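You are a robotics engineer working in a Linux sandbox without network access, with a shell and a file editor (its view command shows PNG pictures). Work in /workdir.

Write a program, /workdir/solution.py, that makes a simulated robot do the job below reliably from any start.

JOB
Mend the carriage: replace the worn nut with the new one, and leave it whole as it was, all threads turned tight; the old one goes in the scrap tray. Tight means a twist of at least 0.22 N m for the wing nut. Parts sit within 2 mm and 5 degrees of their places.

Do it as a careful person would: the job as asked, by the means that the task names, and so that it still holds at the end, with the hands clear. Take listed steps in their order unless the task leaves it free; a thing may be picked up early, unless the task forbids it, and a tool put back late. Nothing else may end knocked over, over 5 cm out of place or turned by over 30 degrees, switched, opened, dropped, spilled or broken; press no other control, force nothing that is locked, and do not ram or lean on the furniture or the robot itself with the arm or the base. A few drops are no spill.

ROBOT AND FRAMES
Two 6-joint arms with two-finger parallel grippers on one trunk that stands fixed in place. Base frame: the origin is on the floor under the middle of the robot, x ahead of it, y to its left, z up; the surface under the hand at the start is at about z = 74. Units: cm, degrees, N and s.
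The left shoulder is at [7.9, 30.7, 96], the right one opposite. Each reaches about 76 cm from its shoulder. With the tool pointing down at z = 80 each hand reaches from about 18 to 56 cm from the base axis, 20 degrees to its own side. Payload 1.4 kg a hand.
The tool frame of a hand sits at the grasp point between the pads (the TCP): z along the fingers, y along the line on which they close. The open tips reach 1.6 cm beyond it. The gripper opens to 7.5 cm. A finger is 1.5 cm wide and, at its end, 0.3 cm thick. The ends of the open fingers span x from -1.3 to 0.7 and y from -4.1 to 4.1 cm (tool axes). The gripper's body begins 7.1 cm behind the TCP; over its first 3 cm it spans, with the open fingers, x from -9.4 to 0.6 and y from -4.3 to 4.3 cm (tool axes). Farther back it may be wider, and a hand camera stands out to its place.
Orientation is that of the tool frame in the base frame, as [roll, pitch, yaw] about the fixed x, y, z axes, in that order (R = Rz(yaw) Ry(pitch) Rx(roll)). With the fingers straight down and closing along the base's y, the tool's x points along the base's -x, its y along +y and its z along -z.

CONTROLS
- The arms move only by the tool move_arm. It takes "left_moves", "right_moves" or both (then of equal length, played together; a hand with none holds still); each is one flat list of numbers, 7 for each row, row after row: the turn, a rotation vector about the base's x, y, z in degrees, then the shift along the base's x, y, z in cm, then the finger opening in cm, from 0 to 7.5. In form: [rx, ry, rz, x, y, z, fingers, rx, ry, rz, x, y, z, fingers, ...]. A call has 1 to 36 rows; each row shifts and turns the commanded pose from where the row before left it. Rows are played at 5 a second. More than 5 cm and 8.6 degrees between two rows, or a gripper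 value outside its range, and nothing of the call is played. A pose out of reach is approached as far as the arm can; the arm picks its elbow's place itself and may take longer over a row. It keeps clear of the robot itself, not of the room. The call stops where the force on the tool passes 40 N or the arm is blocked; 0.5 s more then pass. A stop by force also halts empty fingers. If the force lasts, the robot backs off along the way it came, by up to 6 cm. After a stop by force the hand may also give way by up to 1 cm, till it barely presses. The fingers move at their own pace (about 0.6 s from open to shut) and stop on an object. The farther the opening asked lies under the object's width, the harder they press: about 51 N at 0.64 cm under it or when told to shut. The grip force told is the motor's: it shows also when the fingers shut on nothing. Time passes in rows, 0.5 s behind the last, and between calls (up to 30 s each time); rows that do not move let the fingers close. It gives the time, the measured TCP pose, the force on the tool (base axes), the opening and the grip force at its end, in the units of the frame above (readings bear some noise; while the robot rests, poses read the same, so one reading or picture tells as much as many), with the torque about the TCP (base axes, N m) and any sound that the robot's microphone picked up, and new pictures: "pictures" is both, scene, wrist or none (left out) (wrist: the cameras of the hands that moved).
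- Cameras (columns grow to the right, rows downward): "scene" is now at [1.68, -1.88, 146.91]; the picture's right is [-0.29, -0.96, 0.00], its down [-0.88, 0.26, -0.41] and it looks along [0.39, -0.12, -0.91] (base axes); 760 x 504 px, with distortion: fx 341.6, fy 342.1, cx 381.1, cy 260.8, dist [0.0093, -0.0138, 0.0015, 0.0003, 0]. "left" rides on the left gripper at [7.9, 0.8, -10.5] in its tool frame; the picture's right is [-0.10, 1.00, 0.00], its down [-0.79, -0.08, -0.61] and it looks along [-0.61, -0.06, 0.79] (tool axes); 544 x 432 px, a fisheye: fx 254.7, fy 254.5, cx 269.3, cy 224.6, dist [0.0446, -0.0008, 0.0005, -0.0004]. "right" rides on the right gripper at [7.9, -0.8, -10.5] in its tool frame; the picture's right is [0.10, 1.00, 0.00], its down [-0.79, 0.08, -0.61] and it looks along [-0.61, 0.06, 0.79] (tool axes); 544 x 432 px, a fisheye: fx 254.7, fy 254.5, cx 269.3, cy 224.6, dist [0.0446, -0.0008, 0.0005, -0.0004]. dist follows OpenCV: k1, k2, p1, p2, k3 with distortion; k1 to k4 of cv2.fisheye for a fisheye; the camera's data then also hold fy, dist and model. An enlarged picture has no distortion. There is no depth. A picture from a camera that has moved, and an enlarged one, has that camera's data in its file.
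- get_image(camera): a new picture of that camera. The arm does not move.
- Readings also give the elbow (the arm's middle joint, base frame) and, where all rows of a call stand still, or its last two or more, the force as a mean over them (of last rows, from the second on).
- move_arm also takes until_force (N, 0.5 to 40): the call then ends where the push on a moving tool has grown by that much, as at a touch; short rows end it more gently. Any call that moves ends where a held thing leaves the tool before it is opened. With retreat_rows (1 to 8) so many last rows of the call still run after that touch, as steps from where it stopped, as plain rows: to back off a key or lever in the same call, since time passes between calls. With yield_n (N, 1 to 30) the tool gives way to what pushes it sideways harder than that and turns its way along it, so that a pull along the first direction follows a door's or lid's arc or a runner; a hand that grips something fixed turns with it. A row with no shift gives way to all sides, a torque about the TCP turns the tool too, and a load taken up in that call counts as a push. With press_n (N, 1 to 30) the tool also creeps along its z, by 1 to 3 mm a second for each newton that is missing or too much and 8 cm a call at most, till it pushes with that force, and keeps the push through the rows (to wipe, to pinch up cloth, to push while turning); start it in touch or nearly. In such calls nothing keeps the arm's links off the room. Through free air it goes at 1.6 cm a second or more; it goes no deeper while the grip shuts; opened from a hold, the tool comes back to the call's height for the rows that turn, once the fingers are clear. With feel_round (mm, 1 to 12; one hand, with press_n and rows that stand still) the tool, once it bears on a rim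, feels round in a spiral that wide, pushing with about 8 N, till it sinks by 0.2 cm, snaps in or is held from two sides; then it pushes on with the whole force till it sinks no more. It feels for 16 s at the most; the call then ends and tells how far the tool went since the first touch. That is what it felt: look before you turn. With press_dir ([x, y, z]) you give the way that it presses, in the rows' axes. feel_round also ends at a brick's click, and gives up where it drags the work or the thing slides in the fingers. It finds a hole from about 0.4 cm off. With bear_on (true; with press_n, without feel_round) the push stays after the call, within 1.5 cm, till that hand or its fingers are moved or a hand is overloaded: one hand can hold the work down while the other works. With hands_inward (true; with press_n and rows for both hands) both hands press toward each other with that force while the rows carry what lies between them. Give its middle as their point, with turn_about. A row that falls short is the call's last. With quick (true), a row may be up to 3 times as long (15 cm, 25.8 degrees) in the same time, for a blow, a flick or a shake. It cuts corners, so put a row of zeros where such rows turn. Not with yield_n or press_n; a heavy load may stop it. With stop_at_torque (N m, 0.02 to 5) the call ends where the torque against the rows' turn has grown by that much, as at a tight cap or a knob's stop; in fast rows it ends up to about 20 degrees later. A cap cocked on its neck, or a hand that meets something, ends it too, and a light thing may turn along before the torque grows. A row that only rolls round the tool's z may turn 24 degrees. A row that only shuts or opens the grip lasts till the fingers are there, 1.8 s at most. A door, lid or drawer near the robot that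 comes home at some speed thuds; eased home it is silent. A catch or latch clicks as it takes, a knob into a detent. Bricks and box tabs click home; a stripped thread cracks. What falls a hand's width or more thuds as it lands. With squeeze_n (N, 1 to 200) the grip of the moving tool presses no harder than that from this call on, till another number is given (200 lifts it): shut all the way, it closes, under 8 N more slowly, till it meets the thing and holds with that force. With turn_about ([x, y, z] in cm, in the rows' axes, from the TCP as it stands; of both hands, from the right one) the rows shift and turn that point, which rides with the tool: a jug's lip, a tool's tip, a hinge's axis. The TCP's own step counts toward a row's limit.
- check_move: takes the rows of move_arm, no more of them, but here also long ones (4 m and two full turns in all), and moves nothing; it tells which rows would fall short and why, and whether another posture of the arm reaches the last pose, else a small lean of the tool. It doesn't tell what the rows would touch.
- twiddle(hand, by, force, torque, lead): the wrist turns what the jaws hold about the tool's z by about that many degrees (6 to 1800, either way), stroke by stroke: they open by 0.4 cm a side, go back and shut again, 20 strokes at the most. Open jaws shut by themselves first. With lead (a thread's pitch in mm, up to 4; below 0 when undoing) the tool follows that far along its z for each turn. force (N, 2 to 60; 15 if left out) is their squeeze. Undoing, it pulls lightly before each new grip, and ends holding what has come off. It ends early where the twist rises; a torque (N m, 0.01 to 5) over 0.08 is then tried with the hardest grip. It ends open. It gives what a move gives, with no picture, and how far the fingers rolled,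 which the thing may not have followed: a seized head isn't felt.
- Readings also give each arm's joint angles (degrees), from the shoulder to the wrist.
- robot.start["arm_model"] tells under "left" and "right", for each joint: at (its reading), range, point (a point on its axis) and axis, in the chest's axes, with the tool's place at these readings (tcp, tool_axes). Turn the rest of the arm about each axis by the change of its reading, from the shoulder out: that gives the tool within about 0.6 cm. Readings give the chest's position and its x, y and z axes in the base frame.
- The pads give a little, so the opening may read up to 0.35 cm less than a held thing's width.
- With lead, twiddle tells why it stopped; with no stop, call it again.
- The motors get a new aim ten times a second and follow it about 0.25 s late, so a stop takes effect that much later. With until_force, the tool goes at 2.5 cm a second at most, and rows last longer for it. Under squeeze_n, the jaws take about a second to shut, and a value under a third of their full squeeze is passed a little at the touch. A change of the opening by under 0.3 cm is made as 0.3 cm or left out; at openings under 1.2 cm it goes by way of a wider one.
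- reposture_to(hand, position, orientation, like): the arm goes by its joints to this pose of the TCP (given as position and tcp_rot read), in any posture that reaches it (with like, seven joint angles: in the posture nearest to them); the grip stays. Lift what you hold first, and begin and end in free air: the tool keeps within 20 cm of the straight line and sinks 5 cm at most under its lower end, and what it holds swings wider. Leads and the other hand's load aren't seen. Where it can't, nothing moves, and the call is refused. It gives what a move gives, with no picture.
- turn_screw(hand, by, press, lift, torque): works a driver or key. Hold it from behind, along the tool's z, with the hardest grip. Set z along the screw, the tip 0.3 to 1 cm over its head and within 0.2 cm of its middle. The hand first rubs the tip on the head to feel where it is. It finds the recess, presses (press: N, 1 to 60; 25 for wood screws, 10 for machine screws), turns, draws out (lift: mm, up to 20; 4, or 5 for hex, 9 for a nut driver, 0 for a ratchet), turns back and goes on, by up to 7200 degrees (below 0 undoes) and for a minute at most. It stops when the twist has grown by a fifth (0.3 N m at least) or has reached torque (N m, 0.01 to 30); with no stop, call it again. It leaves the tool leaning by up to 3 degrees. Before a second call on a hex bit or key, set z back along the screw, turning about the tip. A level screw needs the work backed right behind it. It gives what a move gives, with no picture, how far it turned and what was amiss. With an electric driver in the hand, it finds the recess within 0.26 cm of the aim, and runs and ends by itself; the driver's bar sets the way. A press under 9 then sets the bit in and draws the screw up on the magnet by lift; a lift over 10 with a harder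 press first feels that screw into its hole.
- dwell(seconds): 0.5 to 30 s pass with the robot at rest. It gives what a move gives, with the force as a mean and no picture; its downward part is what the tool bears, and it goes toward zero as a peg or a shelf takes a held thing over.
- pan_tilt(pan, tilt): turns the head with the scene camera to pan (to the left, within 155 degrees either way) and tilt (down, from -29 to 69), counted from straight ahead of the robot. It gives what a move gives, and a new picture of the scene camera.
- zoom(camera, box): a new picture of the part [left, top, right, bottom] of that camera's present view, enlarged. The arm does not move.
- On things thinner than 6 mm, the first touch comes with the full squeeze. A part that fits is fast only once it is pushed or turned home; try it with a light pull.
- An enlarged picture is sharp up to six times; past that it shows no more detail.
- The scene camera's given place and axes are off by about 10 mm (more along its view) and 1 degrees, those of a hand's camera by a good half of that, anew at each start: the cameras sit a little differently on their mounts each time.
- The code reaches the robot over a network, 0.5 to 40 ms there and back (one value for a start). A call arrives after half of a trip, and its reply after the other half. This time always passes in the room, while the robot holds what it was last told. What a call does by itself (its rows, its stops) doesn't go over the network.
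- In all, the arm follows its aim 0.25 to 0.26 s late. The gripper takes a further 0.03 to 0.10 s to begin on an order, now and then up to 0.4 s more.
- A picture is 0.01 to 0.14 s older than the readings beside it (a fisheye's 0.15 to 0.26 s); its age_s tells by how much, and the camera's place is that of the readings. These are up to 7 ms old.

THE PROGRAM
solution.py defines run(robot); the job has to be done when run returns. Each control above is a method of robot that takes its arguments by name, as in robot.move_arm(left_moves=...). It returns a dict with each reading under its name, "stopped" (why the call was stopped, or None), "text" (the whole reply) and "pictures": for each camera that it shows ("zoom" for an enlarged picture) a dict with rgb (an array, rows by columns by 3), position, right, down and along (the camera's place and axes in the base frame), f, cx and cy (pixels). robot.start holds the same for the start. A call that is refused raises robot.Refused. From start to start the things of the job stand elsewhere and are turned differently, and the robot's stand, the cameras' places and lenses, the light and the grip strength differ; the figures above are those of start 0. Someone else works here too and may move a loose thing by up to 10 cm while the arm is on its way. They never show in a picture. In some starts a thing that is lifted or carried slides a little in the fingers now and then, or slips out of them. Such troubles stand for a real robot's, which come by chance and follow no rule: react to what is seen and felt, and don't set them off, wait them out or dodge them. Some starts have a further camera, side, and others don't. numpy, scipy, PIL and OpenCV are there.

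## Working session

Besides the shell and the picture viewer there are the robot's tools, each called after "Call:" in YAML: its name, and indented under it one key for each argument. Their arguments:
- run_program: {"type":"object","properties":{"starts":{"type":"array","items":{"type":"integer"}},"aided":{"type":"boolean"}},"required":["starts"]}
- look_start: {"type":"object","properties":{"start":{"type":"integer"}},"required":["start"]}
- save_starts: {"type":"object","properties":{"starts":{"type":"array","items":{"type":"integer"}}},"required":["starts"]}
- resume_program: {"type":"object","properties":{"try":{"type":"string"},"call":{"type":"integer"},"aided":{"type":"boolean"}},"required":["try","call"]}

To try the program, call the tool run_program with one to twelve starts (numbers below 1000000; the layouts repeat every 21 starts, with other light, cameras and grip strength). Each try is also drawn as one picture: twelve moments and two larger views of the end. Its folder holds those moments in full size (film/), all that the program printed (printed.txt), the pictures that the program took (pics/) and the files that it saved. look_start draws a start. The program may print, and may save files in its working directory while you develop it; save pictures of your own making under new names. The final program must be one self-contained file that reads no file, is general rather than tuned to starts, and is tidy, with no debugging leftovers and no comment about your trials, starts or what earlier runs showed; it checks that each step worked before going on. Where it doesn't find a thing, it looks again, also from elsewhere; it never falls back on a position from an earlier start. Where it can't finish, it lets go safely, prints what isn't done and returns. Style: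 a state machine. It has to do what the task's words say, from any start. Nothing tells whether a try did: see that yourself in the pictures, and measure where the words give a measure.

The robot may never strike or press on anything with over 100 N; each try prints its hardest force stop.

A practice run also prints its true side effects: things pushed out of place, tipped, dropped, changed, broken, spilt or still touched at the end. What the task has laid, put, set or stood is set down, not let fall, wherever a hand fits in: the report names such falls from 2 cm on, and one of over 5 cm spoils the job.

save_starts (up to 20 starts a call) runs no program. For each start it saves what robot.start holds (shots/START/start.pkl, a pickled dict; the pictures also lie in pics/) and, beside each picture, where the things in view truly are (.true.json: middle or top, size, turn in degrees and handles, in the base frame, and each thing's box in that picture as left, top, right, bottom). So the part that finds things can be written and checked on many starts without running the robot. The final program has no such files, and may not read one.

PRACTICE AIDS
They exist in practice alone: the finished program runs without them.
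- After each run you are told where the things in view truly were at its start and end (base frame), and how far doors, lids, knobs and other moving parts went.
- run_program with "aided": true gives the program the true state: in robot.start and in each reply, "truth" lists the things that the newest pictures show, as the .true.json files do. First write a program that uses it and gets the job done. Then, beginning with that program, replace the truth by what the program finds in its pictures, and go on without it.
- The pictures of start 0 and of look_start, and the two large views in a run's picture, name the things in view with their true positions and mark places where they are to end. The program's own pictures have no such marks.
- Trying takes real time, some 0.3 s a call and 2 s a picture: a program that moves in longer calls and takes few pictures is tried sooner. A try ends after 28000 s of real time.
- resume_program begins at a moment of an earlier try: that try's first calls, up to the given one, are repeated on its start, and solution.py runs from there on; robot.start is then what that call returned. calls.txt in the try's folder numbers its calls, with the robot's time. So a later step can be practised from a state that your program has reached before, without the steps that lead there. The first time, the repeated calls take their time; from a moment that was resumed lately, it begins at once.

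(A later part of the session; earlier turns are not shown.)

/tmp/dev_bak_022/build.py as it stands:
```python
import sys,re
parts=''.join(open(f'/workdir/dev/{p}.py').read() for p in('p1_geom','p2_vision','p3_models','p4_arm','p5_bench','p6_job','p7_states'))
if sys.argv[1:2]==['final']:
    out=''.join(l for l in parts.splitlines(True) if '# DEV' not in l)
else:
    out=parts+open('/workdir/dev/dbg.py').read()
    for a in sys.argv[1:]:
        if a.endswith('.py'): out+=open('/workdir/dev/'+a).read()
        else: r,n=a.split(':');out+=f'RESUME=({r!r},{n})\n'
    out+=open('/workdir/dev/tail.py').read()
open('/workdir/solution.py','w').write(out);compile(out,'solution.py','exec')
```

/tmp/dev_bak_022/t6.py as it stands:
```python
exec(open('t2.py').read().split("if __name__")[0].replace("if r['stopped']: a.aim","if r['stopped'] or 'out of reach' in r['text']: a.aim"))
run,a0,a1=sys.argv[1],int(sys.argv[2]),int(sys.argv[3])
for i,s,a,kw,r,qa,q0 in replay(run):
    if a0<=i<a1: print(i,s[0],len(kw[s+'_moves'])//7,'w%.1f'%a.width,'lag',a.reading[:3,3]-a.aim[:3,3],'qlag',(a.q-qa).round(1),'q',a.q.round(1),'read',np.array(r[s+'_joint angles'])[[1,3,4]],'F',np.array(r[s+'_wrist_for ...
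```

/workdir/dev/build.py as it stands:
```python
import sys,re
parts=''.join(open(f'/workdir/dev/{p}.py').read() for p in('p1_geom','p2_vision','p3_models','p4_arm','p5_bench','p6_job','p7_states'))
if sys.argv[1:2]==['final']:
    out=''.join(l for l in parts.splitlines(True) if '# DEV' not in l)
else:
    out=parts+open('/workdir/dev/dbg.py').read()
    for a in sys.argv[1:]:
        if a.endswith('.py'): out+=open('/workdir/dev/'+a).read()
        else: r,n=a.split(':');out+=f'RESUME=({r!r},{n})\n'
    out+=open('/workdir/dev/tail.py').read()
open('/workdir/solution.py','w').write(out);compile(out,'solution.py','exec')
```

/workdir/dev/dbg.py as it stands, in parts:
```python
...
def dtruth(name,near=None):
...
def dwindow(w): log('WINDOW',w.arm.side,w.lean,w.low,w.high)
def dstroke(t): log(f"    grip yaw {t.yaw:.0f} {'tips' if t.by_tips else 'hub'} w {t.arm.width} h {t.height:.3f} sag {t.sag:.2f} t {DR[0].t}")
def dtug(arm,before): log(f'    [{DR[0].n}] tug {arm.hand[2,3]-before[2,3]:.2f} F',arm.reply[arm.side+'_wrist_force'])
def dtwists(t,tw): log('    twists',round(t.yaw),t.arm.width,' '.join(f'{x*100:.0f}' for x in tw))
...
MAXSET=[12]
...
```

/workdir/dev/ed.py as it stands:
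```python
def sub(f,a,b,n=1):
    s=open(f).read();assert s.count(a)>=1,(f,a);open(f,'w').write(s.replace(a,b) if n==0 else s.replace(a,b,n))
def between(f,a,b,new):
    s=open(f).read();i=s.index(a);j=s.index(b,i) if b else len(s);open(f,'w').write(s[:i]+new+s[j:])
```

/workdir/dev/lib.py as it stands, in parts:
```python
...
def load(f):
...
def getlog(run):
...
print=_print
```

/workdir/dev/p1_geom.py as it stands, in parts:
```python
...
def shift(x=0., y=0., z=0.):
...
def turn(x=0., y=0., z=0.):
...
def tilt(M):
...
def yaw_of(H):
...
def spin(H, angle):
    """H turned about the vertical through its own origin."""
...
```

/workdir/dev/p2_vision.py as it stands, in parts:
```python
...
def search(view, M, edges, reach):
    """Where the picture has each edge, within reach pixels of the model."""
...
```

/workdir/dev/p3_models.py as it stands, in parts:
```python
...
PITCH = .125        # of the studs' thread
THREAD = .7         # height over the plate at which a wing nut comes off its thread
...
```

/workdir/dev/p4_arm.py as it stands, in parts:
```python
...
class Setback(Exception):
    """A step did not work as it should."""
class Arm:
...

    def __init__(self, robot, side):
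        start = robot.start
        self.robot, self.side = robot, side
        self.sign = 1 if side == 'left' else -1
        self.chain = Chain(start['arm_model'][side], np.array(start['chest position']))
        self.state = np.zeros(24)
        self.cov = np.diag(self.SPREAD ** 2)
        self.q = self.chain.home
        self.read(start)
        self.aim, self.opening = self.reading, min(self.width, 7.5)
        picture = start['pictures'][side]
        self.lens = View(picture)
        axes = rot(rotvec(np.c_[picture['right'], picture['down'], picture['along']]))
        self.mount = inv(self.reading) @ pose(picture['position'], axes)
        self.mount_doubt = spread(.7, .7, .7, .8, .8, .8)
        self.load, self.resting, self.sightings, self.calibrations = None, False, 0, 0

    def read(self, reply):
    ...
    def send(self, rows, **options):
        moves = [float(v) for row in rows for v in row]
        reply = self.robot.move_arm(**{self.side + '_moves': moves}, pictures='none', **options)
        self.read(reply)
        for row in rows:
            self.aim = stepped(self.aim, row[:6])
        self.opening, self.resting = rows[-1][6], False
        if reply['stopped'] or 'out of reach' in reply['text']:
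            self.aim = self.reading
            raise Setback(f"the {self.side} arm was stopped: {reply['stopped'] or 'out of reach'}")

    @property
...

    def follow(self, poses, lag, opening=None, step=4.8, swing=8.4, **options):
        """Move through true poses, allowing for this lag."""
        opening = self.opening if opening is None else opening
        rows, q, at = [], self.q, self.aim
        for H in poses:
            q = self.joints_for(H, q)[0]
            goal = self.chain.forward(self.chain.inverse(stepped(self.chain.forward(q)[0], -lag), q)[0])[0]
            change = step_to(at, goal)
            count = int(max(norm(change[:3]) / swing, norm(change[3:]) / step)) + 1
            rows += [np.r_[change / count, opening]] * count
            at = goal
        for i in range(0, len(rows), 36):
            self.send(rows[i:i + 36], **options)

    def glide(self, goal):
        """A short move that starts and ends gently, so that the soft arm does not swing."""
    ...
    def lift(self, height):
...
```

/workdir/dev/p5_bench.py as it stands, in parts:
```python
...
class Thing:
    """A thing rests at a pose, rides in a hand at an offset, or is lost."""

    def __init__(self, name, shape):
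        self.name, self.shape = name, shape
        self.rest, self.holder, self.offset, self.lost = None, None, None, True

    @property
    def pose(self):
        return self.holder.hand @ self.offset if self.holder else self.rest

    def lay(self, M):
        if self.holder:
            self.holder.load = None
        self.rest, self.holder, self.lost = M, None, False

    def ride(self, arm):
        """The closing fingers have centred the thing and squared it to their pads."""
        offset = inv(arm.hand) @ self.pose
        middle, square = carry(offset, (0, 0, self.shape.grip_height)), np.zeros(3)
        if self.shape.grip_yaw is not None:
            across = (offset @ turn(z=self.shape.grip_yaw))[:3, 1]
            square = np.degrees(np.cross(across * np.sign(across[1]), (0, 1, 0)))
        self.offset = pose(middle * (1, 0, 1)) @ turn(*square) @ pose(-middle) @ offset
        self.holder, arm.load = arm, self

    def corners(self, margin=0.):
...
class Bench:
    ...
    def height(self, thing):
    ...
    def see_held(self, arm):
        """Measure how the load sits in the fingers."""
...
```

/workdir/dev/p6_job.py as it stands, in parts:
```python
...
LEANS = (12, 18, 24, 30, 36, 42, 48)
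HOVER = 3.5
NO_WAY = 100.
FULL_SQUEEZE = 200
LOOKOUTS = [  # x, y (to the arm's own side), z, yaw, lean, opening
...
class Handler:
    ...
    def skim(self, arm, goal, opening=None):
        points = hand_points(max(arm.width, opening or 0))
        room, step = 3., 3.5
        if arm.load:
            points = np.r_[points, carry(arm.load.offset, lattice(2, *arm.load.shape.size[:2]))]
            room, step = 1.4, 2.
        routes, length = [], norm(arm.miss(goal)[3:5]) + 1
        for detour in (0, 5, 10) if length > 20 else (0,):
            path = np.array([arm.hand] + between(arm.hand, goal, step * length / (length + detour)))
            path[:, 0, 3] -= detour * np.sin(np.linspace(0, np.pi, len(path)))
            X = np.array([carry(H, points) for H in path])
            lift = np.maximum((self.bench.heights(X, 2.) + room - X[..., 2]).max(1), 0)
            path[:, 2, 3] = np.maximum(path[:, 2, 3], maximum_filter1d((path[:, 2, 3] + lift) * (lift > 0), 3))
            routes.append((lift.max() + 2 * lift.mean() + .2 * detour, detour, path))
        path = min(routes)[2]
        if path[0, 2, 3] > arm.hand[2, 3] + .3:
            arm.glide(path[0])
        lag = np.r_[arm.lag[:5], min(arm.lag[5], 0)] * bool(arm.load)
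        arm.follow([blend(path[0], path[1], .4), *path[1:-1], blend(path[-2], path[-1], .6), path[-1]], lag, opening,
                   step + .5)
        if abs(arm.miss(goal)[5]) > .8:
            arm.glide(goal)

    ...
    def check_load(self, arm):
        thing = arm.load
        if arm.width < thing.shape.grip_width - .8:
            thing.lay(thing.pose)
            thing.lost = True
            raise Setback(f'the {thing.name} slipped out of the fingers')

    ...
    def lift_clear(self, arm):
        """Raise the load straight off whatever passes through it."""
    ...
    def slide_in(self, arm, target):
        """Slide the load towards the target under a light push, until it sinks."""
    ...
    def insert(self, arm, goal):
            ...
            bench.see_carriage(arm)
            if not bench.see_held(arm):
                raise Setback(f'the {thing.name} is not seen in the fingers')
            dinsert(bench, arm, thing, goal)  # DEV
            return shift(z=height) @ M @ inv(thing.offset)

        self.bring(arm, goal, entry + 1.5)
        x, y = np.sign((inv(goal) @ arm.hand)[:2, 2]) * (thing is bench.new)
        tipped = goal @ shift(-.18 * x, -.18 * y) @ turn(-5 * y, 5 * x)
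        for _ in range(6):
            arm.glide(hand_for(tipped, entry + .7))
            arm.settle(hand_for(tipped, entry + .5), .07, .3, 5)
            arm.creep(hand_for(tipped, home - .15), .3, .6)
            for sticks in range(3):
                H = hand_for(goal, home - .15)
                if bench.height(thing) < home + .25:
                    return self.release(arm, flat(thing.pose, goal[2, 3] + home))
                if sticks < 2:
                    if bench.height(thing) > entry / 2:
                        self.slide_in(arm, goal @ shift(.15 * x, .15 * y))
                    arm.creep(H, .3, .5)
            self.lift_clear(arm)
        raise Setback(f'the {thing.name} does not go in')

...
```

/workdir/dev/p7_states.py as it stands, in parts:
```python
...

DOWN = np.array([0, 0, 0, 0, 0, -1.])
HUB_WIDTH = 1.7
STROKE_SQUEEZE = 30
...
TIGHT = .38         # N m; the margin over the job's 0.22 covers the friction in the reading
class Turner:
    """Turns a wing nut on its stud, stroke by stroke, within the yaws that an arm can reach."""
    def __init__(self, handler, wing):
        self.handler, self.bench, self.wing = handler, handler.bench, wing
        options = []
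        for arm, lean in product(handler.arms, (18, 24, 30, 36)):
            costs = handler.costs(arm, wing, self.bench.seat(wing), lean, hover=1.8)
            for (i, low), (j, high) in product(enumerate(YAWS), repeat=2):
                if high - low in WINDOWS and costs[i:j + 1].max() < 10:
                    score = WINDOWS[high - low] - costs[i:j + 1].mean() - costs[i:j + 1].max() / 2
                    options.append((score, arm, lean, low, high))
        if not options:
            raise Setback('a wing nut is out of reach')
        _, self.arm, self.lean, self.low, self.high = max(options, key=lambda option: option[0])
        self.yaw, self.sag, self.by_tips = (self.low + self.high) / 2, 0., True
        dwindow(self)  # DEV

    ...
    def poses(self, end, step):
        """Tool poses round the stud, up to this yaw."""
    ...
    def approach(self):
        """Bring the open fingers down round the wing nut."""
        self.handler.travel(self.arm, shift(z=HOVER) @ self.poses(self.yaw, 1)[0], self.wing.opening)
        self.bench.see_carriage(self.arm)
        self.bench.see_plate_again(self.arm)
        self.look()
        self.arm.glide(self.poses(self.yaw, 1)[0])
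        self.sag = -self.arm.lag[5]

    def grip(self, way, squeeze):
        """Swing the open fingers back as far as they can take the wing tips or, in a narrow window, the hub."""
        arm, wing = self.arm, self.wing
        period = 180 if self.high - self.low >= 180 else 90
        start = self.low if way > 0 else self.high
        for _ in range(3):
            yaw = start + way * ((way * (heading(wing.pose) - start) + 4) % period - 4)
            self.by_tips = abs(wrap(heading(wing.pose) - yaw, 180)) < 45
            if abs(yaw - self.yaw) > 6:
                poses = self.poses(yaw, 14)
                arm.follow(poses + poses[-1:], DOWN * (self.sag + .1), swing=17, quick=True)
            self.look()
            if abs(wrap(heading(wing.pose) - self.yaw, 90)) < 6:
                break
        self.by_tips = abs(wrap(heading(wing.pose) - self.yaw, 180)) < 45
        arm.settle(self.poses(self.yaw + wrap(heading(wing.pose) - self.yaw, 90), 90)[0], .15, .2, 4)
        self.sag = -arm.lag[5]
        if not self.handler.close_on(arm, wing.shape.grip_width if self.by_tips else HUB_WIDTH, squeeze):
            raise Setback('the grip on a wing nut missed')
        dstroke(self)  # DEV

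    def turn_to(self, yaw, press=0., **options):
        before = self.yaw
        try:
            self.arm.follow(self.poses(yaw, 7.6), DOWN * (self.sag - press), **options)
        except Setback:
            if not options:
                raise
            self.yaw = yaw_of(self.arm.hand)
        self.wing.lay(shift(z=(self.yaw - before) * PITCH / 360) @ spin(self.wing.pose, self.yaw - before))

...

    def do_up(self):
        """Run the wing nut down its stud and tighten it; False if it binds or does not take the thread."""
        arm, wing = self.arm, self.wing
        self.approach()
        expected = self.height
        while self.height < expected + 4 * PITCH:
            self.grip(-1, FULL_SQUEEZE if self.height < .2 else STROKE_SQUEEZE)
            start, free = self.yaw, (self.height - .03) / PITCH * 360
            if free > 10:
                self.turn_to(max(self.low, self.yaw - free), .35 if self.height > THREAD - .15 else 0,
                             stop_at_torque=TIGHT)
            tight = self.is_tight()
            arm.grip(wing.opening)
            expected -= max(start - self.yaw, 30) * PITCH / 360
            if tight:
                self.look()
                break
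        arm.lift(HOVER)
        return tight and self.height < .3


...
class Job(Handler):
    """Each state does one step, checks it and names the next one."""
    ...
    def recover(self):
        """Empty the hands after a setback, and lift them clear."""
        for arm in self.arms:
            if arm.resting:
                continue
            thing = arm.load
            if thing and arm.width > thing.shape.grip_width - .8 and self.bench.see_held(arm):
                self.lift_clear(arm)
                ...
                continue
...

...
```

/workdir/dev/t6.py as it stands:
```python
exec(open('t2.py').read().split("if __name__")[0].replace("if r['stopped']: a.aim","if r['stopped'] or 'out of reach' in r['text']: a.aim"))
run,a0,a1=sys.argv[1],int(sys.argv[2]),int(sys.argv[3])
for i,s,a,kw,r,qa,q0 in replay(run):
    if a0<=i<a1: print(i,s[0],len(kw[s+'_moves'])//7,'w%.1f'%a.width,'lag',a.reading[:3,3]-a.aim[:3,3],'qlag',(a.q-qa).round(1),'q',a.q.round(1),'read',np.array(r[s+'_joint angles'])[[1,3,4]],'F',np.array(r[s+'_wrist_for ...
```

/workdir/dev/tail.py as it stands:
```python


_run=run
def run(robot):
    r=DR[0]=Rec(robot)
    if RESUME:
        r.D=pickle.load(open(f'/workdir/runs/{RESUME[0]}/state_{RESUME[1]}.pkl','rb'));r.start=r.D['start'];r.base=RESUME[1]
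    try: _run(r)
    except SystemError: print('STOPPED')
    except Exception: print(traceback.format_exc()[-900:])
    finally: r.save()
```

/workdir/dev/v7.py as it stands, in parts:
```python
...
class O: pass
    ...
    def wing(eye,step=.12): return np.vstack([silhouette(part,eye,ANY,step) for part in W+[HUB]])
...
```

Call:
resume_program:
  try: "025_start17"
  call: 207
  aided: true

```text
start 17: the program ran to its end; ended at 326 s after 25 calls; force stops 0; side effects: none; picture: runs/026_start17/film.png
truly, at the start (base frame, cm): new nut middle [53.1, 32.8, 76.0], turned 135.0 degrees; keeper plate middle [53.5, 12.0, 78.4], turned -90.0 degrees; wing nut middle [53.5, 18.4, 79.9], turned -90.0 degrees; wing nut middle [53.5, 5.6, 79.9], turned -90.0 degrees; worn nut middle [53.5, 12.0, 79.2], turned -90.0 degrees; scrap tray top [56.0, -24.0, 74.4], turned -93.0 degrees; scrap tray middle [56.0, -24.0, 75.4], turned -93.0 degrees
truly, at the end (base frame, cm): new nut middle [53.1, 32.8, 76.0], turned 135.0 degrees; keeper plate middle [53.5, 12.0, 78.4], turned -90.0 degrees; wing nut middle [53.5, 18.4, 79.9], turned -90.0 degrees; wing nut middle [53.5, 5.6, 80.6], turned -72.0 degrees; worn nut middle [53.5, 12.0, 79.2], turned -90.0 degrees; scrap tray top [56.0, -24.0, 74.4], turned -93.0 degrees; leaflet middle [74.1, 12.5, 87.3], turned -78.0 degrees; scrap tray middle [56.0, -24.0, 75.4], turned -93.0 degrees
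12 -61 1.58 [-0.07  0.   -0.08] [-7.2, 4.4, -0.2] [53.05  5.27 81.33] [([53.5, 5.6, 80.6], -68.0, 0)]
13 -53 1.58 [ 0.02  0.03 -0.13] [3.2, -0.9, 1.7] [53.09  5.29 81.39] [([53.5, 5.6, 80.6], -68.0, 0)]
14 -46 1.58 [-0.03  0.   -0.22] [2.9, -2.1, 1.0] [53.09  5.28 81.38] [([53.5, 5.6, 80.6], -68.0, 0)]
16 -38 1.58 [ 0.07  0.   -0.34] [4.4, -2.0, 1.9] [53.07  5.34 81.4 ] [([53.5, 5.6, 80.6], -67.0, 0)]
17 -31 1.64 [ 0.11 -0.04 -0.85] [6.1, -2.6, 0.4] [53.    5.27 81.46] [([53.5, 5.6, 80.6], -67.0, 0)]
18 -23 1.86 [-0.11  0.12 -1.5 ] [7.0, -0.3, 1.8] [52.99  5.23 81.43] [([53.5, 5.6, 80.6], -67.0, 0)]
20 -16 2.23 [-0.14  0.11 -1.63] [0.0, 3.5, 0.1] [53.06  5.25 81.43] [([53.5, 5.6, 80.6], -67.0, 0)]
21 -8 2.33 [ 0.19  0.06 -0.75] [1.2, 0.9, 0.0] [53.49  4.81 81.53] [([53.5, 5.6, 80.6], -67.0, 0)]
22 -1 2.45 [ 0.17 -0.03 -0.44] [0.2, 0.5, -0.6] [53.73  4.72 81.59] [([53.5, 5.6, 80.6], -67.0, 0)]
24 7 2.51 [ 0.24 -0.04 -0.34] [1.6, 0.4, 1.0] [53.94  4.7  81.65] [([53.5, 5.6, 80.6], -67.0, 0)]
take_off_wing_nuts: the left arm was stopped: stopped in row 1 (left hand): the held thing left the tool; the commanded pose is now the measured one
  at call 25
STOPPED
```

```bash
cd /workdir/dev; cat > q1.py <<'E'
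exec(open('lib.py').read())
def show(run,a,b,y):
    log=getlog(run)
    for n in range(a,b):
        print(n,log[n][0],[(t['centre'],t['yaw'],t['tilt']) for t in log[n][2].get('truth') or [] if t['name']=='wing nut' and abs(t['centre'][1]-y)<3],[l for l in log[n][2]['text'].split('\n') if 'eard' in l or 'ound' in l])
show('025_start17',198,208,5.6)
print([t for t in getlog('025_start17')[207][2]['truth'] if t['name']=='wing nut'])
E
python3 q1.py | cut -c1-400; for s in 1 2 13 15 3 5 7 11 18 19 12; do echo -n "$s: "; grep -B3 "tug 1\.\|tug 2\." ../runs/025_start$s/detail.txt | grep "grip yaw" | awk '{printf "%s h%s | ", $4,$8}'; grep "tug" ../runs/025_start$s/detail.txt | awk '{printf "%s ", $3}'; echo; done
cat > x3.py <<'E'
MAXSET[0]=1
def _exp(self):
    bench=self.bench;wing=bench.wings[0]
    t=Turner(self,wing);arm=t.arm
    def show(s): print(s,DR[0].n,round(t.yaw),arm.width,arm.torque[2],arm.reply['left_wrist_force'],arm.hand[:3,3],dtruth('wing nut',wing.pose))
    t.approach();t.grip(1,200)
    show('gripped')
    H=arm.hand;lag=arm.lag
    arm.lift(2.3);show('pulled')
    if arm.hand[2,3]>H[2,3]+1.2: return 'done'
    t.turn_to(t.yaw+7.5,-1.5);show('ccw pulling')
    t.turn_to(t.yaw+7.5,-1.5);show('ccw pulling')
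    t.turn_to(t.yaw-15,0);show('back')
    arm.grip(wing.opening);t.grip(-1,30)
    t.turn_to(t.yaw-45,0.3);show('cw')
    for k in range(9):
        t.turn_to(t.yaw+7.5,0);show('ccw')
        if arm.torque[2]<-.3: break
    arm.lift(2.3);show('pulled')
    return 'done'
Job.take_off_wing_nuts=_exp
E
python3 build.py x3.py 025_start17:207
```

```text
198 move_arm [([53.5, 5.6, 80.6], -167.0, 0)] []
199 zoom [([53.5, 5.6, 80.6], -167.0, 0)] []
200 move_arm [([53.5, 5.6, 80.6], -167.0, 0)] []
201 move_arm [([53.5, 5.6, 80.6], -167.0, 0)] []
202 move_arm [([53.5, 5.6, 80.6], -77.0, 0)] []
203 move_arm [([53.5, 5.6, 80.6], -70.0, 0)] []
204 move_arm [([53.5, 5.6, 80.6], -70.0, 0)] []
205 move_arm [([53.5, 5.6, 80.6], -70.0, 0)] []
206 zoom [([53.5, 5.6, 80.6], -70.0, 0)] []
207 zoom [([53.5, 5.6, 80.6], -70.0, 0)] []
[{'name': 'wing nut', 'centre': [53.5, 18.4, 79.9], 'size': [3.8, 1.7, 2.2], 'yaw': -90.0, 'tilt': 0, 'foot_top_z': [78.8, 81.0]}, {'name': 'wing nut', 'centre': [53.5, 5.6, 80.6], 'size': [3.8, 1.7, 2.2], 'yaw': -70.0, 'tilt': 0, 'foot_top_z': [79.5, 81.7]}]
1: tips h0.721 | hub h0.740 | tips h0.788 | 0.04 0.07 0.07 0.21 1.83 0.12 0.16 0.06 0.08 1.51 
2: tips h0.632 | tips h0.664 | 0.18 0.21 1.50 0.23 0.11 1.10 
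13: tips h0.688 | tips h0.657 | 0.14 0.11 1.78 0.15 0.12 1.57 
15: hub h0.674 | tips h0.744 | tips h0.694 | 0.16 0.09 0.28 0.22 1.74 0.14 0.04 0.16 1.62 
3: tips h0.667 | tips h0.641 | 0.16 0.11 0.12 1.26 0.22 0.18 0.17 1.76 
5: tips h0.621 | tips h0.668 | 0.21 0.22 1.67 0.16 0.13 0.11 1.44 
7: tips h0.655 | tips h0.647 | 0.16 0.12 1.74 0.25 0.20 1.44 
11: hub h0.679 | tips h0.706 | tips h0.703 | 0.21 0.06 0.15 1.61 0.13 0.24 0.14 1.45 
18: tips h0.661 | tips h0.652 | 0.11 0.11 1.27 0.09 0.05 1.13 
19: tips h0.695 | tips h0.639 | 0.24 0.20 1.24 0.19 0.11 1.70 
12: tips h0.661 | tips h0.659 | 0.21 0.17 1.55 0.21 0.19 1.46 
```

Call:
resume_program:
  try: "025_start17"
  call: 207
  aided: true

```text
start 17: the program ran to its end; ended at 314 s after 11 calls; force stops 0; side effects: carriage wing1 is still touched; picture: runs/027_start17/film.png
truly, at the start (base frame, cm): new nut middle [53.1, 32.8, 76.0], turned 135.0 degrees; keeper plate middle [53.5, 12.0, 78.4], turned -90.0 degrees; wing nut middle [53.5, 18.4, 79.9], turned -90.0 degrees; wing nut middle [53.5, 5.6, 79.9], turned -90.0 degrees; worn nut middle [53.5, 12.0, 79.2], turned -90.0 degrees; scrap tray top [56.0, -24.0, 74.4], turned -93.0 degrees; scrap tray middle [56.0, -24.0, 75.4], turned -93.0 degrees
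truly, at the end (base frame, cm): new nut middle [53.1, 32.8, 76.0], turned 135.0 degrees; keeper plate middle [53.5, 12.0, 78.4], turned -90.0 degrees; wing nut middle [53.5, 18.4, 79.9], turned -90.0 degrees; wing nut middle [53.3, 5.7, 82.4], turned -70.0 degrees; worn nut middle [53.5, 12.0, 79.2], turned -90.0 degrees; scrap tray top [56.0, -24.0, 74.4], turned -93.0 degrees; leaflet middle [74.1, 12.5, 87.3], turned -78.0 degrees; scrap tray middle [56.0, -24.0, 75.4], turned -93.0 degrees
gripped 10 -68 1.58 0.01 [-0.5, 0.0, 0.8] [53.23  5.43 81.48] [([53.5, 5.6, 80.6], -70.0, 0)]
pulled 11 -68 1.58 -0.03 [-7.1, 3.0, -1.4] [53.05  5.5  83.21] [([53.3, 5.7, 82.4], -70.0, 1)]
```

```bash
cd /workdir/dev
cat > s.sh <<'E'
#!/bin/bash
# s.sh RUN from to : detail lines between call numbers
awk -v a=$2 -v b=$3 '{if(match($0,/\[[0-9]+\]/)){n=substr($0,RSTART+1,RLENGTH-2)+0} if(n>=a&&n<=b)print}' ../runs/$1/detail.txt | grep -v "^ *File\|^    [a-z]*[_.(= ].*(\|Traceback\|^ *[~^]\|^$\|run_path" | cut -c1-${4:-170}
E
chmod +x s.sh; ./s.sh 025_start5 384 402; echo; ./s.sh 025_start15 575 592; echo; python3 t6.py 025_start19 586 610 | cut -c1-170; grep -c . ../runs/025_start18/detail.txt; grep "STATE\|^[a-z_]*: " ../runs/025_start18/detail.txt ../runs/025_start7/detail.txt ../runs/025_start2/detail.txt ../runs/025_start1/detail.txt -h | grep -v "put_on_wing_nuts call\|check_\|clear_\|survey"
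```

```text
  [387] l keeper plate 129 0.98 [-0.   -0.03  3.92] h-0.1 t0.2  [([48.5, 2.0, 78.4], -90.0, 0)]
STATE put_on_wing_nuts call 387 t 567.8 cpu 22
PLAN wing nut (2.65, 'right', 12, 23, '[47.86 -3.56 79.5 ] h-165.0 t0.0')
  [392] r carriage 119 0.98 off [-0.26  0.43 -0.15 -0.21 -0.32  0.05]
  [393] wing nut: nothing
put_on_wing_nuts: the wing nut is not where it was
    look()
  at call 393 t 578.5
STATE put_on_wing_nuts call 396 t 581.5 cpu 22
  [400] r wing nut 75 0.82 [ -4.94 -21.11  -0.28] h22.4 t0.2  [([43.4, -19.1, 75.1], -68.0, 0)]
PLAN wing nut (2.65, 'right', 12, 23, '[47.86 -3.56 79.5 ] h15.0 t0.0')
  [402] r wing nut 86 0.83 [ -5.31 -21.31  -0.15] h22.5 t0.5  [([43.4, -19.1, 75.1], -68.0, 0)]

  [575] l keeper plate 87 0.94 [ 0.03 -0.03  4.06] h-0.1 t0.3 held, slid [-0.11 -0.05 -0.05 -0.   -0.01 -0.01] [([53.5, 7.1, 78.4], -90.0, 1)]
  [575] INSERT keeper plate [-0.16 -0.3  -0.07  0.03 -0.03  0.06] lag [0.   0.13 0.41] F [-0.8, 0.8, 0.2] [([53.5, 7.1, 78.4], -90.0, 1)]
  [579] l keeper plate 123 0.97 [ 0.   -0.02  3.97] h-0.1 t0.2  [([53.5, 7.1, 78.4], -90.0, 0)]
STATE put_on_wing_nuts call 579 t 746.9 cpu 32
PLAN wing nut (4.64, 'right', 24, 44, '[53.44  0.44 79.5 ] h-142.5 t0.0')
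  [584] r wing nut 5 0.05 [-9.71 -6.91  0.25] h-131.4 t0.2  [([43.7, 9.5, 75.1], -23.0, 0)]
put_on_wing_nuts: the wing nut is not where it was
    look()
  at call 584 t 758.0
STATE put_on_wing_nuts call 587 t 760.9 cpu 32
  [590] l carriage 170 1.00 off [-0.31 -0.01 -0.33 -0.1  -0.32  0.09]
  [592] l wing nut 80 0.81 [-9.76  2.81 -0.28] h67.4 t0.5  [([43.7, 9.5, 75.1], -23.0, 0)]
PLAN wing nut (4.97, 'right', 24, 65, '[53.44  0.44 79.5 ] h37.5 t0.0')

586 r 1 w3.7 lag [-0.02  0.12 -0.57] qlag [-0.2  1.1 -0.7  0.1 -1.2 -1.5] q [27.  45.3 79.7 39.6 98.6 29.9] read [45.3 79.7 39.7] F [-1. -1. -4.]  
587 r 1 w3.7 lag [-0.    0.11 -0.54] qlag [-0.2  1.  -0.6 -0.2 -1.5 -2. ] q [27.1 45.5 79.2 40.5 99.4 33.3] read [45.5 79.2 40.5] F [6. 2. 0.]  
588 r 1 w3.7 lag [ 0.01  0.03 -0.55] qlag [-0.4  1.1 -0.8  0.1 -1.5 -2.1] q [ 27.   46.   78.3  41.9 100.3  37.3] read [46.  78.2 42. ] F [ 0. -2. -2.]  
589 r 1 w3.7 lag [ 0.04 -0.01 -0.54] qlag [-0.4  1.2 -0.9  0.1 -1.5 -2.7] q [ 27.1  46.4  77.4  43.2 101.2  40.9] read [46.4 77.4 43.2] F [ 4.  2. -0.]  
590 r 1 w5.4 lag [0. 0. 0.] qlag [0. 0. 0. 0. 0. 0.] q [ 27.1  46.6  77.3  43.4 101.1  40.7] read [46.5 77.4 43.3] F [-1. -0.  0.]  OOR
591 r 1 w5.4 lag [0. 0. 0.] qlag [0. 0. 0. 0. 0. 0.] q [ 27.1  46.6  77.3  43.4 101.1  40.7] read [46.5 77.4 43.3] F [ 0. -0. -1.]  
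592 r 8 w5.4 lag [ 0.17  0.07 -0.05] qlag [-0.   0.6 -1.   0.5 -0.  -0.1] q [ 27.1  44.7  72.5  50.2 101.1  40.6] read [44.6 72.5 50.1] F [ 4.  1. -1.]  
594 r 6 w5.4 lag [ 0.22  0.03 -0.08] qlag [-0.1  0.7 -1.1  0.5 -0.  -0.2] q [ 27.   43.9  70.3  53.1 101.1  40.5] read [43.9 70.2 53.3] F [ 0.  1. -0.]  
595 r 8 w5.4 lag [0.18 0.13 0.02] qlag [ 0.1  0.7 -1.2  0.7  0.2  0.4] q [26.4 40.2 77.1 43.7 91.1  2.1] read [40.1 77.2 43.7] F [2. 0. 0.]  
596 r 5 w5.4 lag [0.22 0.1  0.24] qlag [ 0.   0.3 -1.1  0.7  0.2  0.3] q [26.3 40.  80.1 40.5 91.1  1.6] read [40.  80.  40.7] F [0. 0. 0.]  
601 r 8 w5.4 lag [0.3  0.17 0.61] qlag [ 0.  -0.3 -0.9  0.6  0.1  0.2] q [26.2 42.7 83.6 34.  90.7  1.6] read [42.7 83.5 34. ] F [-1. -0.  1.]  
602 r 4 w5.4 lag [ 0.28 -0.    0.44] qlag [-0.2 -0.2 -0.6  0.4 -0.   0. ] q [ 27.   45.5  79.2  40.6 101.7  40. ] read [45.5 79.2 40.6] F [0. 0. 0.]  
604 r 4 w5.4 lag [ 0.2  -0.05  0.25] qlag [-0.2 -0.  -0.6  0.4 -0.1  0. ] q [ 27.3  45.5  79.4  40.9 101.7  40.1] read [45.5 79.4 40.9] F [-2. -0.  0.]  
605 r 1 w3.7 lag [ 0.29 -0.03  0.35] qlag [-0.2 -0.  -0.8  0.5 -0.1  0.1] q [ 27.3  45.5  79.1  41.  101.7  40.2] read [45.5 79.2 40.9] F [1. 0. 1.]  
606 r 1 w3.7 lag [ 0.1  -0.15  0.16] qlag [-0.3  0.1 -0.6  0.3 -0.8 -3. ] q [ 27.2  46.3  77.6  43.1 102.4  44.3] read [46.4 77.5 43.1] F [-6. -4.  0.]  
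607 r 1 w5.4 lag [0. 0. 0.] qlag [0. 0. 0. 0. 0. 0.] q [ 27.2  46.4  77.5  43.2 102.5  44.4] read [46.3 77.6 43.1] F [ 0. -1. -1.]  OOR
608 r 1 w5.4 lag [ 0.    0.   -0.01] qlag [ 0.  0.  0. -0.  0. -0.] q [ 27.2  46.4  77.5  43.2 102.5  44.4] read [46.3 77.6 43.1] F [ 0.  0. -0.]  
609 r 8 w5.4 lag [-0.01  0.11 -0.48] qlag [ 0.1  1.  -0.6  0.2 -0.   0. ] q [ 27.3  44.8  73.1  49.7 102.5  44.4] read [44.8 73.1 49.7] F [ 1.  1. -1.]  
727
STATE take_off_wing_nuts call 37 t 28.9 cpu 10
STATE take_off_plate call 250 t 427.7 cpu 19
STATE scrap_worn_nut call 283 t 464.2 cpu 20
STATE seat_new_nut call 316 t 508.1 cpu 22
seat_new_nut: the new nut does not go in
STATE seat_new_nut call 551 t 709.4 cpu 35
seat_new_nut: the new nut does not go in
STATE seat_new_nut call 791 t 907.5 cpu 41
seat_new_nut: the new nut does not go in
STATE seat_new_nut call 1030 t 1107.2 cpu 50
STATE put_on_plate call 1217 t 1258.6 cpu 57
STATE take_off_wing_nuts call 38 t 30.3 cpu 10
STATE take_off_plate call 260 t 434.3 cpu 19
STATE scrap_worn_nut call 295 t 472.2 cpu 20
STATE seat_new_nut call 326 t 512.4 cpu 22
seat_new_nut: the new nut does not go in
STATE seat_new_nut call 569 t 714.7 cpu 33
STATE put_on_plate call 612 t 752.7 cpu 34
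STATE take_off_wing_nuts call 32 t 21.4 cpu 7
STATE take_off_plate call 233 t 397.5 cpu 17
STATE scrap_worn_nut call 271 t 442.4 cpu 18
STATE seat_new_nut call 299 t 474.6 cpu 19
STATE put_on_plate call 595 t 749.8 cpu 33
STATE take_off_wing_nuts call 36 t 28.6 cpu 8
STATE take_off_plate call 331 t 509.8 cpu 20
take_off_plate: the right arm was stopped: stopped in row 3 (right hand): the held thing left the tool; the commanded pose is now the measured one
STATE take_off_plate call 357 t 535.6 cpu 21
STATE scrap_worn_nut call 399 t 577.7 cpu 22
STATE seat_new_nut call 426 t 610.9 cpu 23
STATE put_on_plate call 475 t 662.9 cpu 26
```

```bash
cd /workdir/dev; cat > q1.py <<'E'
import re,glob,pickle,numpy as np
rows=[]
for f in glob.glob('../runs/025_*/detail.txt'):
    for l in open(f):
        m=re.search(r'INSERT new nut \[(.*?)\].*\[\(\[(.*?)\], \S+ (\d+)\)',l)
        if m:
            v=np.array(m[1].split(),float);z=float(m[2].split(',')[2])
            if v[5]<1.05: rows.append((round(z-79.2,1),v[5],int(m[3])))
rows=np.array(rows)
for z in np.unique(rows[:,0]):
    r=rows[rows[:,0]==z];print(z,len(r),'seen',r[:,1].min(),r[:,1].max(),'tilt',r[:,2].min(),r[:,2].max())
log=pickle.load(open('../runs/025_start19/log.pkl','rb'))
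for n in (590,607): print([l for l in log[n][2]['text'].split('\n') if 'reach' in l],log[n][2]['stopped'])
for run in ('022_start0','022_start13'):
    log=pickle.load(open(f'../runs/{run}/log.pkl','rb'))
    for n,(a,kw,r) in enumerate(log):
        if 'out of reach' in r['text']: print(run,n,[l for l in r['text'].split('\n') if 'reach' in l])
E
python3 q1.py; ./s.sh 025_start1 345 400 | grep -v "carriage"
```

```text
0.0 1 seen 0.1 0.1 tilt 1.0 1.0
0.1 14 seen 0.18 0.27 tilt 3.0 5.0
0.2 142 seen 0.2 0.39 tilt 5.0 7.0
0.3 2 seen 0.38 0.4 tilt 7.0 7.0
0.4 6 seen 0.51 0.6 tilt 7.0 12.0
0.5 1 seen 0.58 0.58 tilt 7.0 7.0
0.6 10 seen 0.69 0.78 tilt 7.0 10.0
0.7 9 seen 0.79 0.85 tilt 6.0 8.0
0.8 5 seen 0.88 1.04 tilt 4.0 7.0
0.9 12 seen 0.92 1.03 tilt 5.0 7.0
["right hand out of reach, approached as far as the arm can: row 1 (row 1: the arm can't take that pose from this posture; short by 0.0 cm and 3.0 degrees)"] None
["right hand out of reach, approached as far as the arm can: row 1 (row 1: the arm can't take that pose from this posture; short by 0.0 cm and 3.0 degrees)"] None
022_start0 566 ["right hand out of reach, approached as far as the arm can: row 13 (row 13: the arm can't take that pose from this posture; short by 0.5 cm and 1.0 degrees)"]
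022_start0 583 ["right hand out of reach, approached as far as the arm can: row 20 (row 20: the arm can't take that pose from this posture; short by 0.6 cm and 0.0 degrees)"]
022_start13 281 ["right hand out of reach, approached as far as the arm can: row 16 (row 16: the arm can't take that pose from this posture; short by 0.9 cm and 1.0 degrees)"]
  [345] r keeper plate 110 0.95 [-0.11 -0.01  3.96] h0.1 t0.1  [([48.4, -8.1, 78.4], -90.0, 0)]
   # 352 stopped in row 3 (right hand): the held thing left the tool; the commanded pose is now the measured one
take_off_plate: the right arm was stopped: stopped in row 3 (right hand): the held thing left the tool; the commanded pose is now the measured one
  at call 352 t 532.6
  [357] r keeper plate 131 0.98 [-0.05  0.08  3.96] h-0.1 t0.3  [([48.4, -8.0, 78.4], -90.0, 0)]
STATE take_off_plate call 357 t 535.6 cpu 21
  [362] r keeper plate 129 0.97 [-0.08  0.    4.  ] h-0.1 t0.2  [([48.4, -8.0, 78.4], -90.0, 0)]
  [365] r keeper plate 125 0.95 [-0.08  0.    3.97] h-0.1 t0.3  [([48.4, -8.0, 78.4], -90.0, 0)]
  [372] r keeper plate 112 0.96 [-0.08 -0.01  3.96] h-0.1 t0.1  [([48.4, -8.0, 78.4], -90.0, 0)]
  [383] r keeper plate 107 0.98 [-0.18 -0.08  7.72] h-0.5 t0.2 held, slid [ 0.42 -0.64 -0.16  0.01 -0.07 -0.21] [([48.3, -8.1, 82.1], -91.0, 0)]
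  [387] r keeper plate 107 0.98 [-11.65   0.06   1.86] h0.1 t0.3 held, slid [ 0.06  0.16 -0.01 -0.    0.01 -0.01] [([36.9, -7.9, 76.3], -90.0, 0)]
  [395] r keeper plate 107 0.98 [-11.66   0.3   -0.11] h0.0 t0.4 held, slid [-0.03 -0.03 -0.01 -0.    0.    0.  ] [([36.9, -7.6, 74.4], -90.0, 1)]
  [399] r keeper plate 135 0.99 [-11.64   0.38  -0.  ] h0.1 t0.2  [([36.9, -7.6, 74.4], -90.0, 0)]
STATE scrap_worn_nut call 399 t 577.7 cpu 22
PLAN worn nut (2.72, 'right', 12, 30, '[ 51.9  -42.41  74.4 ] h-43.5 t0.0')
```

```bash
cd /workdir/dev; cat > q2.py <<'E'
exec(open('ed.py').read())
# arm
sub('p4_arm.py',"""        if reply['stopped'] or 'out of reach' in reply['text']:
            self.aim = self.reading
            raise Setback(""","""        if reply['stopped'] or 'out of reach' in reply['text']:
            self.aim = self.reading
            if reply['stopped'] or np.array(rows)[:, :6].any():
                raise Setback(""")
sub('p4_arm.py',"""    def follow(self, poses, lag,""",'''    @property
    def lasting_lag(self):
        """The part of the lag that is too large to be friction, and so will stay during a longer move."""
        return self.lag - np.clip(self.lag, -self.FRICTION, self.FRICTION)

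    def follow(self, poses, lag,''')
sub('p4_arm.py',"""
    def __init__(self, robot, side):""","""    FRICTION = np.array([1.5, 1.5, 1.5, .25, .25, 0])

    def __init__(self, robot, side):""")
sub('p6_job.py',"lag = np.r_[arm.lag[:5], min(arm.lag[5], 0)] * bool(arm.load)","lag = (arm.lag if arm.load else arm.lasting_lag) + DOWN * np.clip(arm.lag[5], 0, .8)")
sub('p7_states.py',"DOWN = np.array([0, 0, 0, 0, 0, -1.])\n","")
sub('p6_job.py',"HOVER = 3.5\n","HOVER = 3.5\nDOWN = np.array([0, 0, 0, 0, 0, -1.])\n")
# holding
sub('p5_bench.py',"        self.rest, self.holder, self.offset, self.lost = None, None, None, True\n","        self.rest, self.holder, self.offset, self.gap, self.lost = None, None, None, None, True\n")
sub('p5_bench.py',"        if self.shape.grip_yaw is not None:\n            across","        if self.shape.grip_yaw is not None and arm.width > self.shape.grip_width - .5:\n            across")
sub('p5_bench.py',"self.holder, arm.load = arm, self\n","self.holder, self.gap, arm.load = arm, arm.width, self\n")
sub('p6_job.py',"if arm.width < thing.shape.grip_width - .8:","if arm.width < thing.gap - .7:")
sub('p7_states.py',"arm.width > thing.shape.grip_width - .8 and","arm.width > thing.gap - .7 and")
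# insertion
sub('p6_job.py',"turn(-5 * y, 5 * x)","turn(-4.5 * y, 4.5 * x)")
sub('p6_job.py',"""                if bench.height(thing) < home + .25:
""","""                if bench.height(thing) < home + min(.45, (entry - home) * .55):
                    if tilt(thing.pose) > 3:
                        arm.glide(H)
""")
sub('p6_job.py',"""                    if bench.height(thing) > entry / 2:
                        self.slide_in(arm, goal @ shift(.15 * x, .15 * y))
""","""                    self.slide_in(arm, goal @ shift(.15 * x, .15 * y))
""")
# turner
sub('p7_states.py',"self.yaw, self.sag, self.by_tips = (self.low + self.high) / 2, 0., True","self.yaw, self.lag, self.by_tips = (self.low + self.high) / 2, np.zeros(6), True")
sub('p7_states.py',"        self.sag = -self.arm.lag[5]\n","")
sub('p7_states.py',"DOWN * (self.sag + .1), swing=17","arm.lasting_lag, swing=17")
sub('p7_states.py',"        self.sag = -arm.lag[5]\n","        self.lag = arm.lasting_lag\n")
between('p7_states.py',"    def turn_to(self","    def do_up(self):",'''    def turn_to(self, yaw, press=0., torque=TIGHT):
        """Turn the gripped wing nut, unless the twist grows by this torque first."""
        before = self.yaw
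        try:
            self.arm.follow(self.poses(yaw, 7.6), self.lag - DOWN * press, stop_at_torque=torque)
        except Setback:
            self.yaw, self.lag = yaw_of(self.arm.hand), np.zeros(6)
        self.wing.lay(shift(z=(self.yaw - before) * PITCH / 360) @ spin(self.wing.pose, self.yaw - before))

    def comes_off(self):
        """Pull lightly; the hand goes back down if the thread still holds."""
        arm, before, lag = self.arm, self.arm.hand, self.arm.lag
        self.wing.ride(arm)
        resting = self.wing.pose
        arm.lift(2.3)
        rise = arm.hand[2, 3] - before[2, 3]
        dtug(arm, before)  # DEV
        if rise > 1.1 or rise > .5 and self.bench.see_held(arm) and self.wing.pose[2, 3] > resting[2, 3] + .35:
            return True
        self.wing.lay(resting)
        arm.follow([shift(z=z) @ before for z in (1.8, 1.2, .6, .2, 0)], lag)
        return False

    def undo(self):
        """Turn the wing nut off its stud; it ends in the hand."""
        arm = self.arm
        self.approach()
        turning = False
        for _ in range(45):
            seated, nearly_off = self.height < .1, self.height > THREAD - .17
            self.grip(1, FULL_SQUEEZE if seated else STROKE_SQUEEZE)
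            off = nearly_off and not turning and self.comes_off()
            if not off:
                self.turn_to(self.high, .25 * nearly_off, 2 * TIGHT if seated else TIGHT)
                turning = self.yaw == self.high
                off = nearly_off and self.by_tips and self.comes_off()
            if off:
                arm.grip(0, squeeze_n=FULL_SQUEEZE)
                return self.handler.lift_clear(arm)
            arm.grip(self.wing.opening)
        raise Setback('a wing nut does not come off')

    def is_tight(self):
        """Turn on in small steps until the twist rises."""
        twists = [self.arm.torque[2]]
        while self.yaw > self.low and twists[-1] < TIGHT and len(twists) < 45:
            self.turn_to(max(self.low, self.yaw - (4 if twists[-1] > .12 else 7)), torque=2 * TIGHT)
            twists.append(self.arm.torque[2])
        dtwists(self, twists)  # DEV
        return twists[-1] >= TIGHT

''')
sub('p7_states.py',""".35 if self.height > THREAD - .15 else 0,
                             stop_at_torque=TIGHT)""",""".35 * (self.height > THREAD - .15))""")
sub('dbg.py',"sag {t.sag:.2f}","lag {t.lag[3:]}")
E
python3 q2.py; grep -n "grip yaw" ../runs/025_start18/detail.txt | tail -30 | cut -c1-100; grep -h "#" ../runs/025_start*/detail.txt | cut -c1-150 | head -20
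```

```text
570:    grip yaw 64 tips w 3.68 h 0.142 sag 0.39 t 1541.7
573:    grip yaw 65 tips w 3.68 h 0.070 sag 0.25 t 1558.8
576:    grip yaw 65 tips w 3.68 h 0.008 sag 0.22 t 1582.3
598:    grip yaw -15 tips w 3.74 h 0.789 sag -0.12 t 1649.8
602:    grip yaw 81 tips w 3.68 h 0.749 sag 0.10 t 1664.5
609:    grip yaw -94 tips w 3.71 h 0.662 sag 0.01 t 1682.7
613:    grip yaw 74 tips w 3.71 h 0.686 sag 0.09 t 1693.9
618:    grip yaw -94 tips w 3.71 h 0.603 sag -0.02 t 1711.8
624:    grip yaw -104 tips w 3.71 h 0.581 sag 0.03 t 1728.1
630:    grip yaw -101 tips w 3.71 h 0.580 sag 0.12 t 1744.2
634:    grip yaw 76 tips w 3.71 h 0.617 sag -0.07 t 1755.3
639:    grip yaw -99 tips w 3.71 h 0.520 sag 0.05 t 1774.3
644:    grip yaw -96 tips w 3.71 h 0.524 sag 0.07 t 1789.1
648:    grip yaw 80 tips w 3.71 h 0.568 sag 0.25 t 1801.8
653:    grip yaw -95 tips w 3.71 h 0.488 sag 0.08 t 1821.5
657:    grip yaw 77 tips w 3.71 h 0.505 sag 0.05 t 1832.6
663:    grip yaw -96 tips w 3.71 h 0.406 sag -0.08 t 1850.7
668:    grip yaw 79 tips w 3.71 h 0.468 sag 0.10 t 1863.4
673:    grip yaw -97 tips w 3.71 h 0.338 sag -0.08 t 1883.2
677:    grip yaw 80 tips w 3.74 h 0.408 sag 0.18 t 1895.9
682:    grip yaw -96 tips w 3.71 h 0.280 sag 0.06 t 1913.9
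687:    grip yaw -95 tips w 3.71 h 0.279 sag 0.20 t 1928.6
691:    grip yaw 79 tips w 3.71 h 0.313 sag 0.19 t 1941.1
695:    grip yaw 81 tips w 3.71 h 0.252 sag -0.08 t 1958.1
700:    grip yaw -93 tips w 3.68 h 0.158 sag -0.05 t 1978.9
704:    grip yaw 78 tips w 3.68 h 0.153 sag -0.10 t 1990.8
709:    grip yaw -95 tips w 3.68 h 0.094 sag -0.02 t 2009.8
713:    grip yaw 81 tips w 3.68 h 0.133 sag 0.00 t 2022.3
718:    grip yaw -93 tips w 3.68 h 0.035 sag -0.15 t 2040.4
722:    grip yaw 77 tips w 3.68 h -0.011 sag -0.15 t 2051.6
   # 352 stopped in row 3 (right hand): the held thing left the tool; the commanded pose is now the measured one
    dsetback(job, setbacks)  # DEV
   # 203 stopped in row 6 (left hand): the held thing left the tool; the commanded pose is now the measured one
   # 218 stopped in row 12 (left hand): the held thing left the tool; the commanded pose is now the measured one
   # 234 stopped in row 13 (left hand): the held thing left the tool; the commanded pose is now the measured one
   # 250 stopped in row 12 (left hand): the held thing left the tool; the commanded pose is now the measured one
    dsetback(job, setbacks)  # DEV
```

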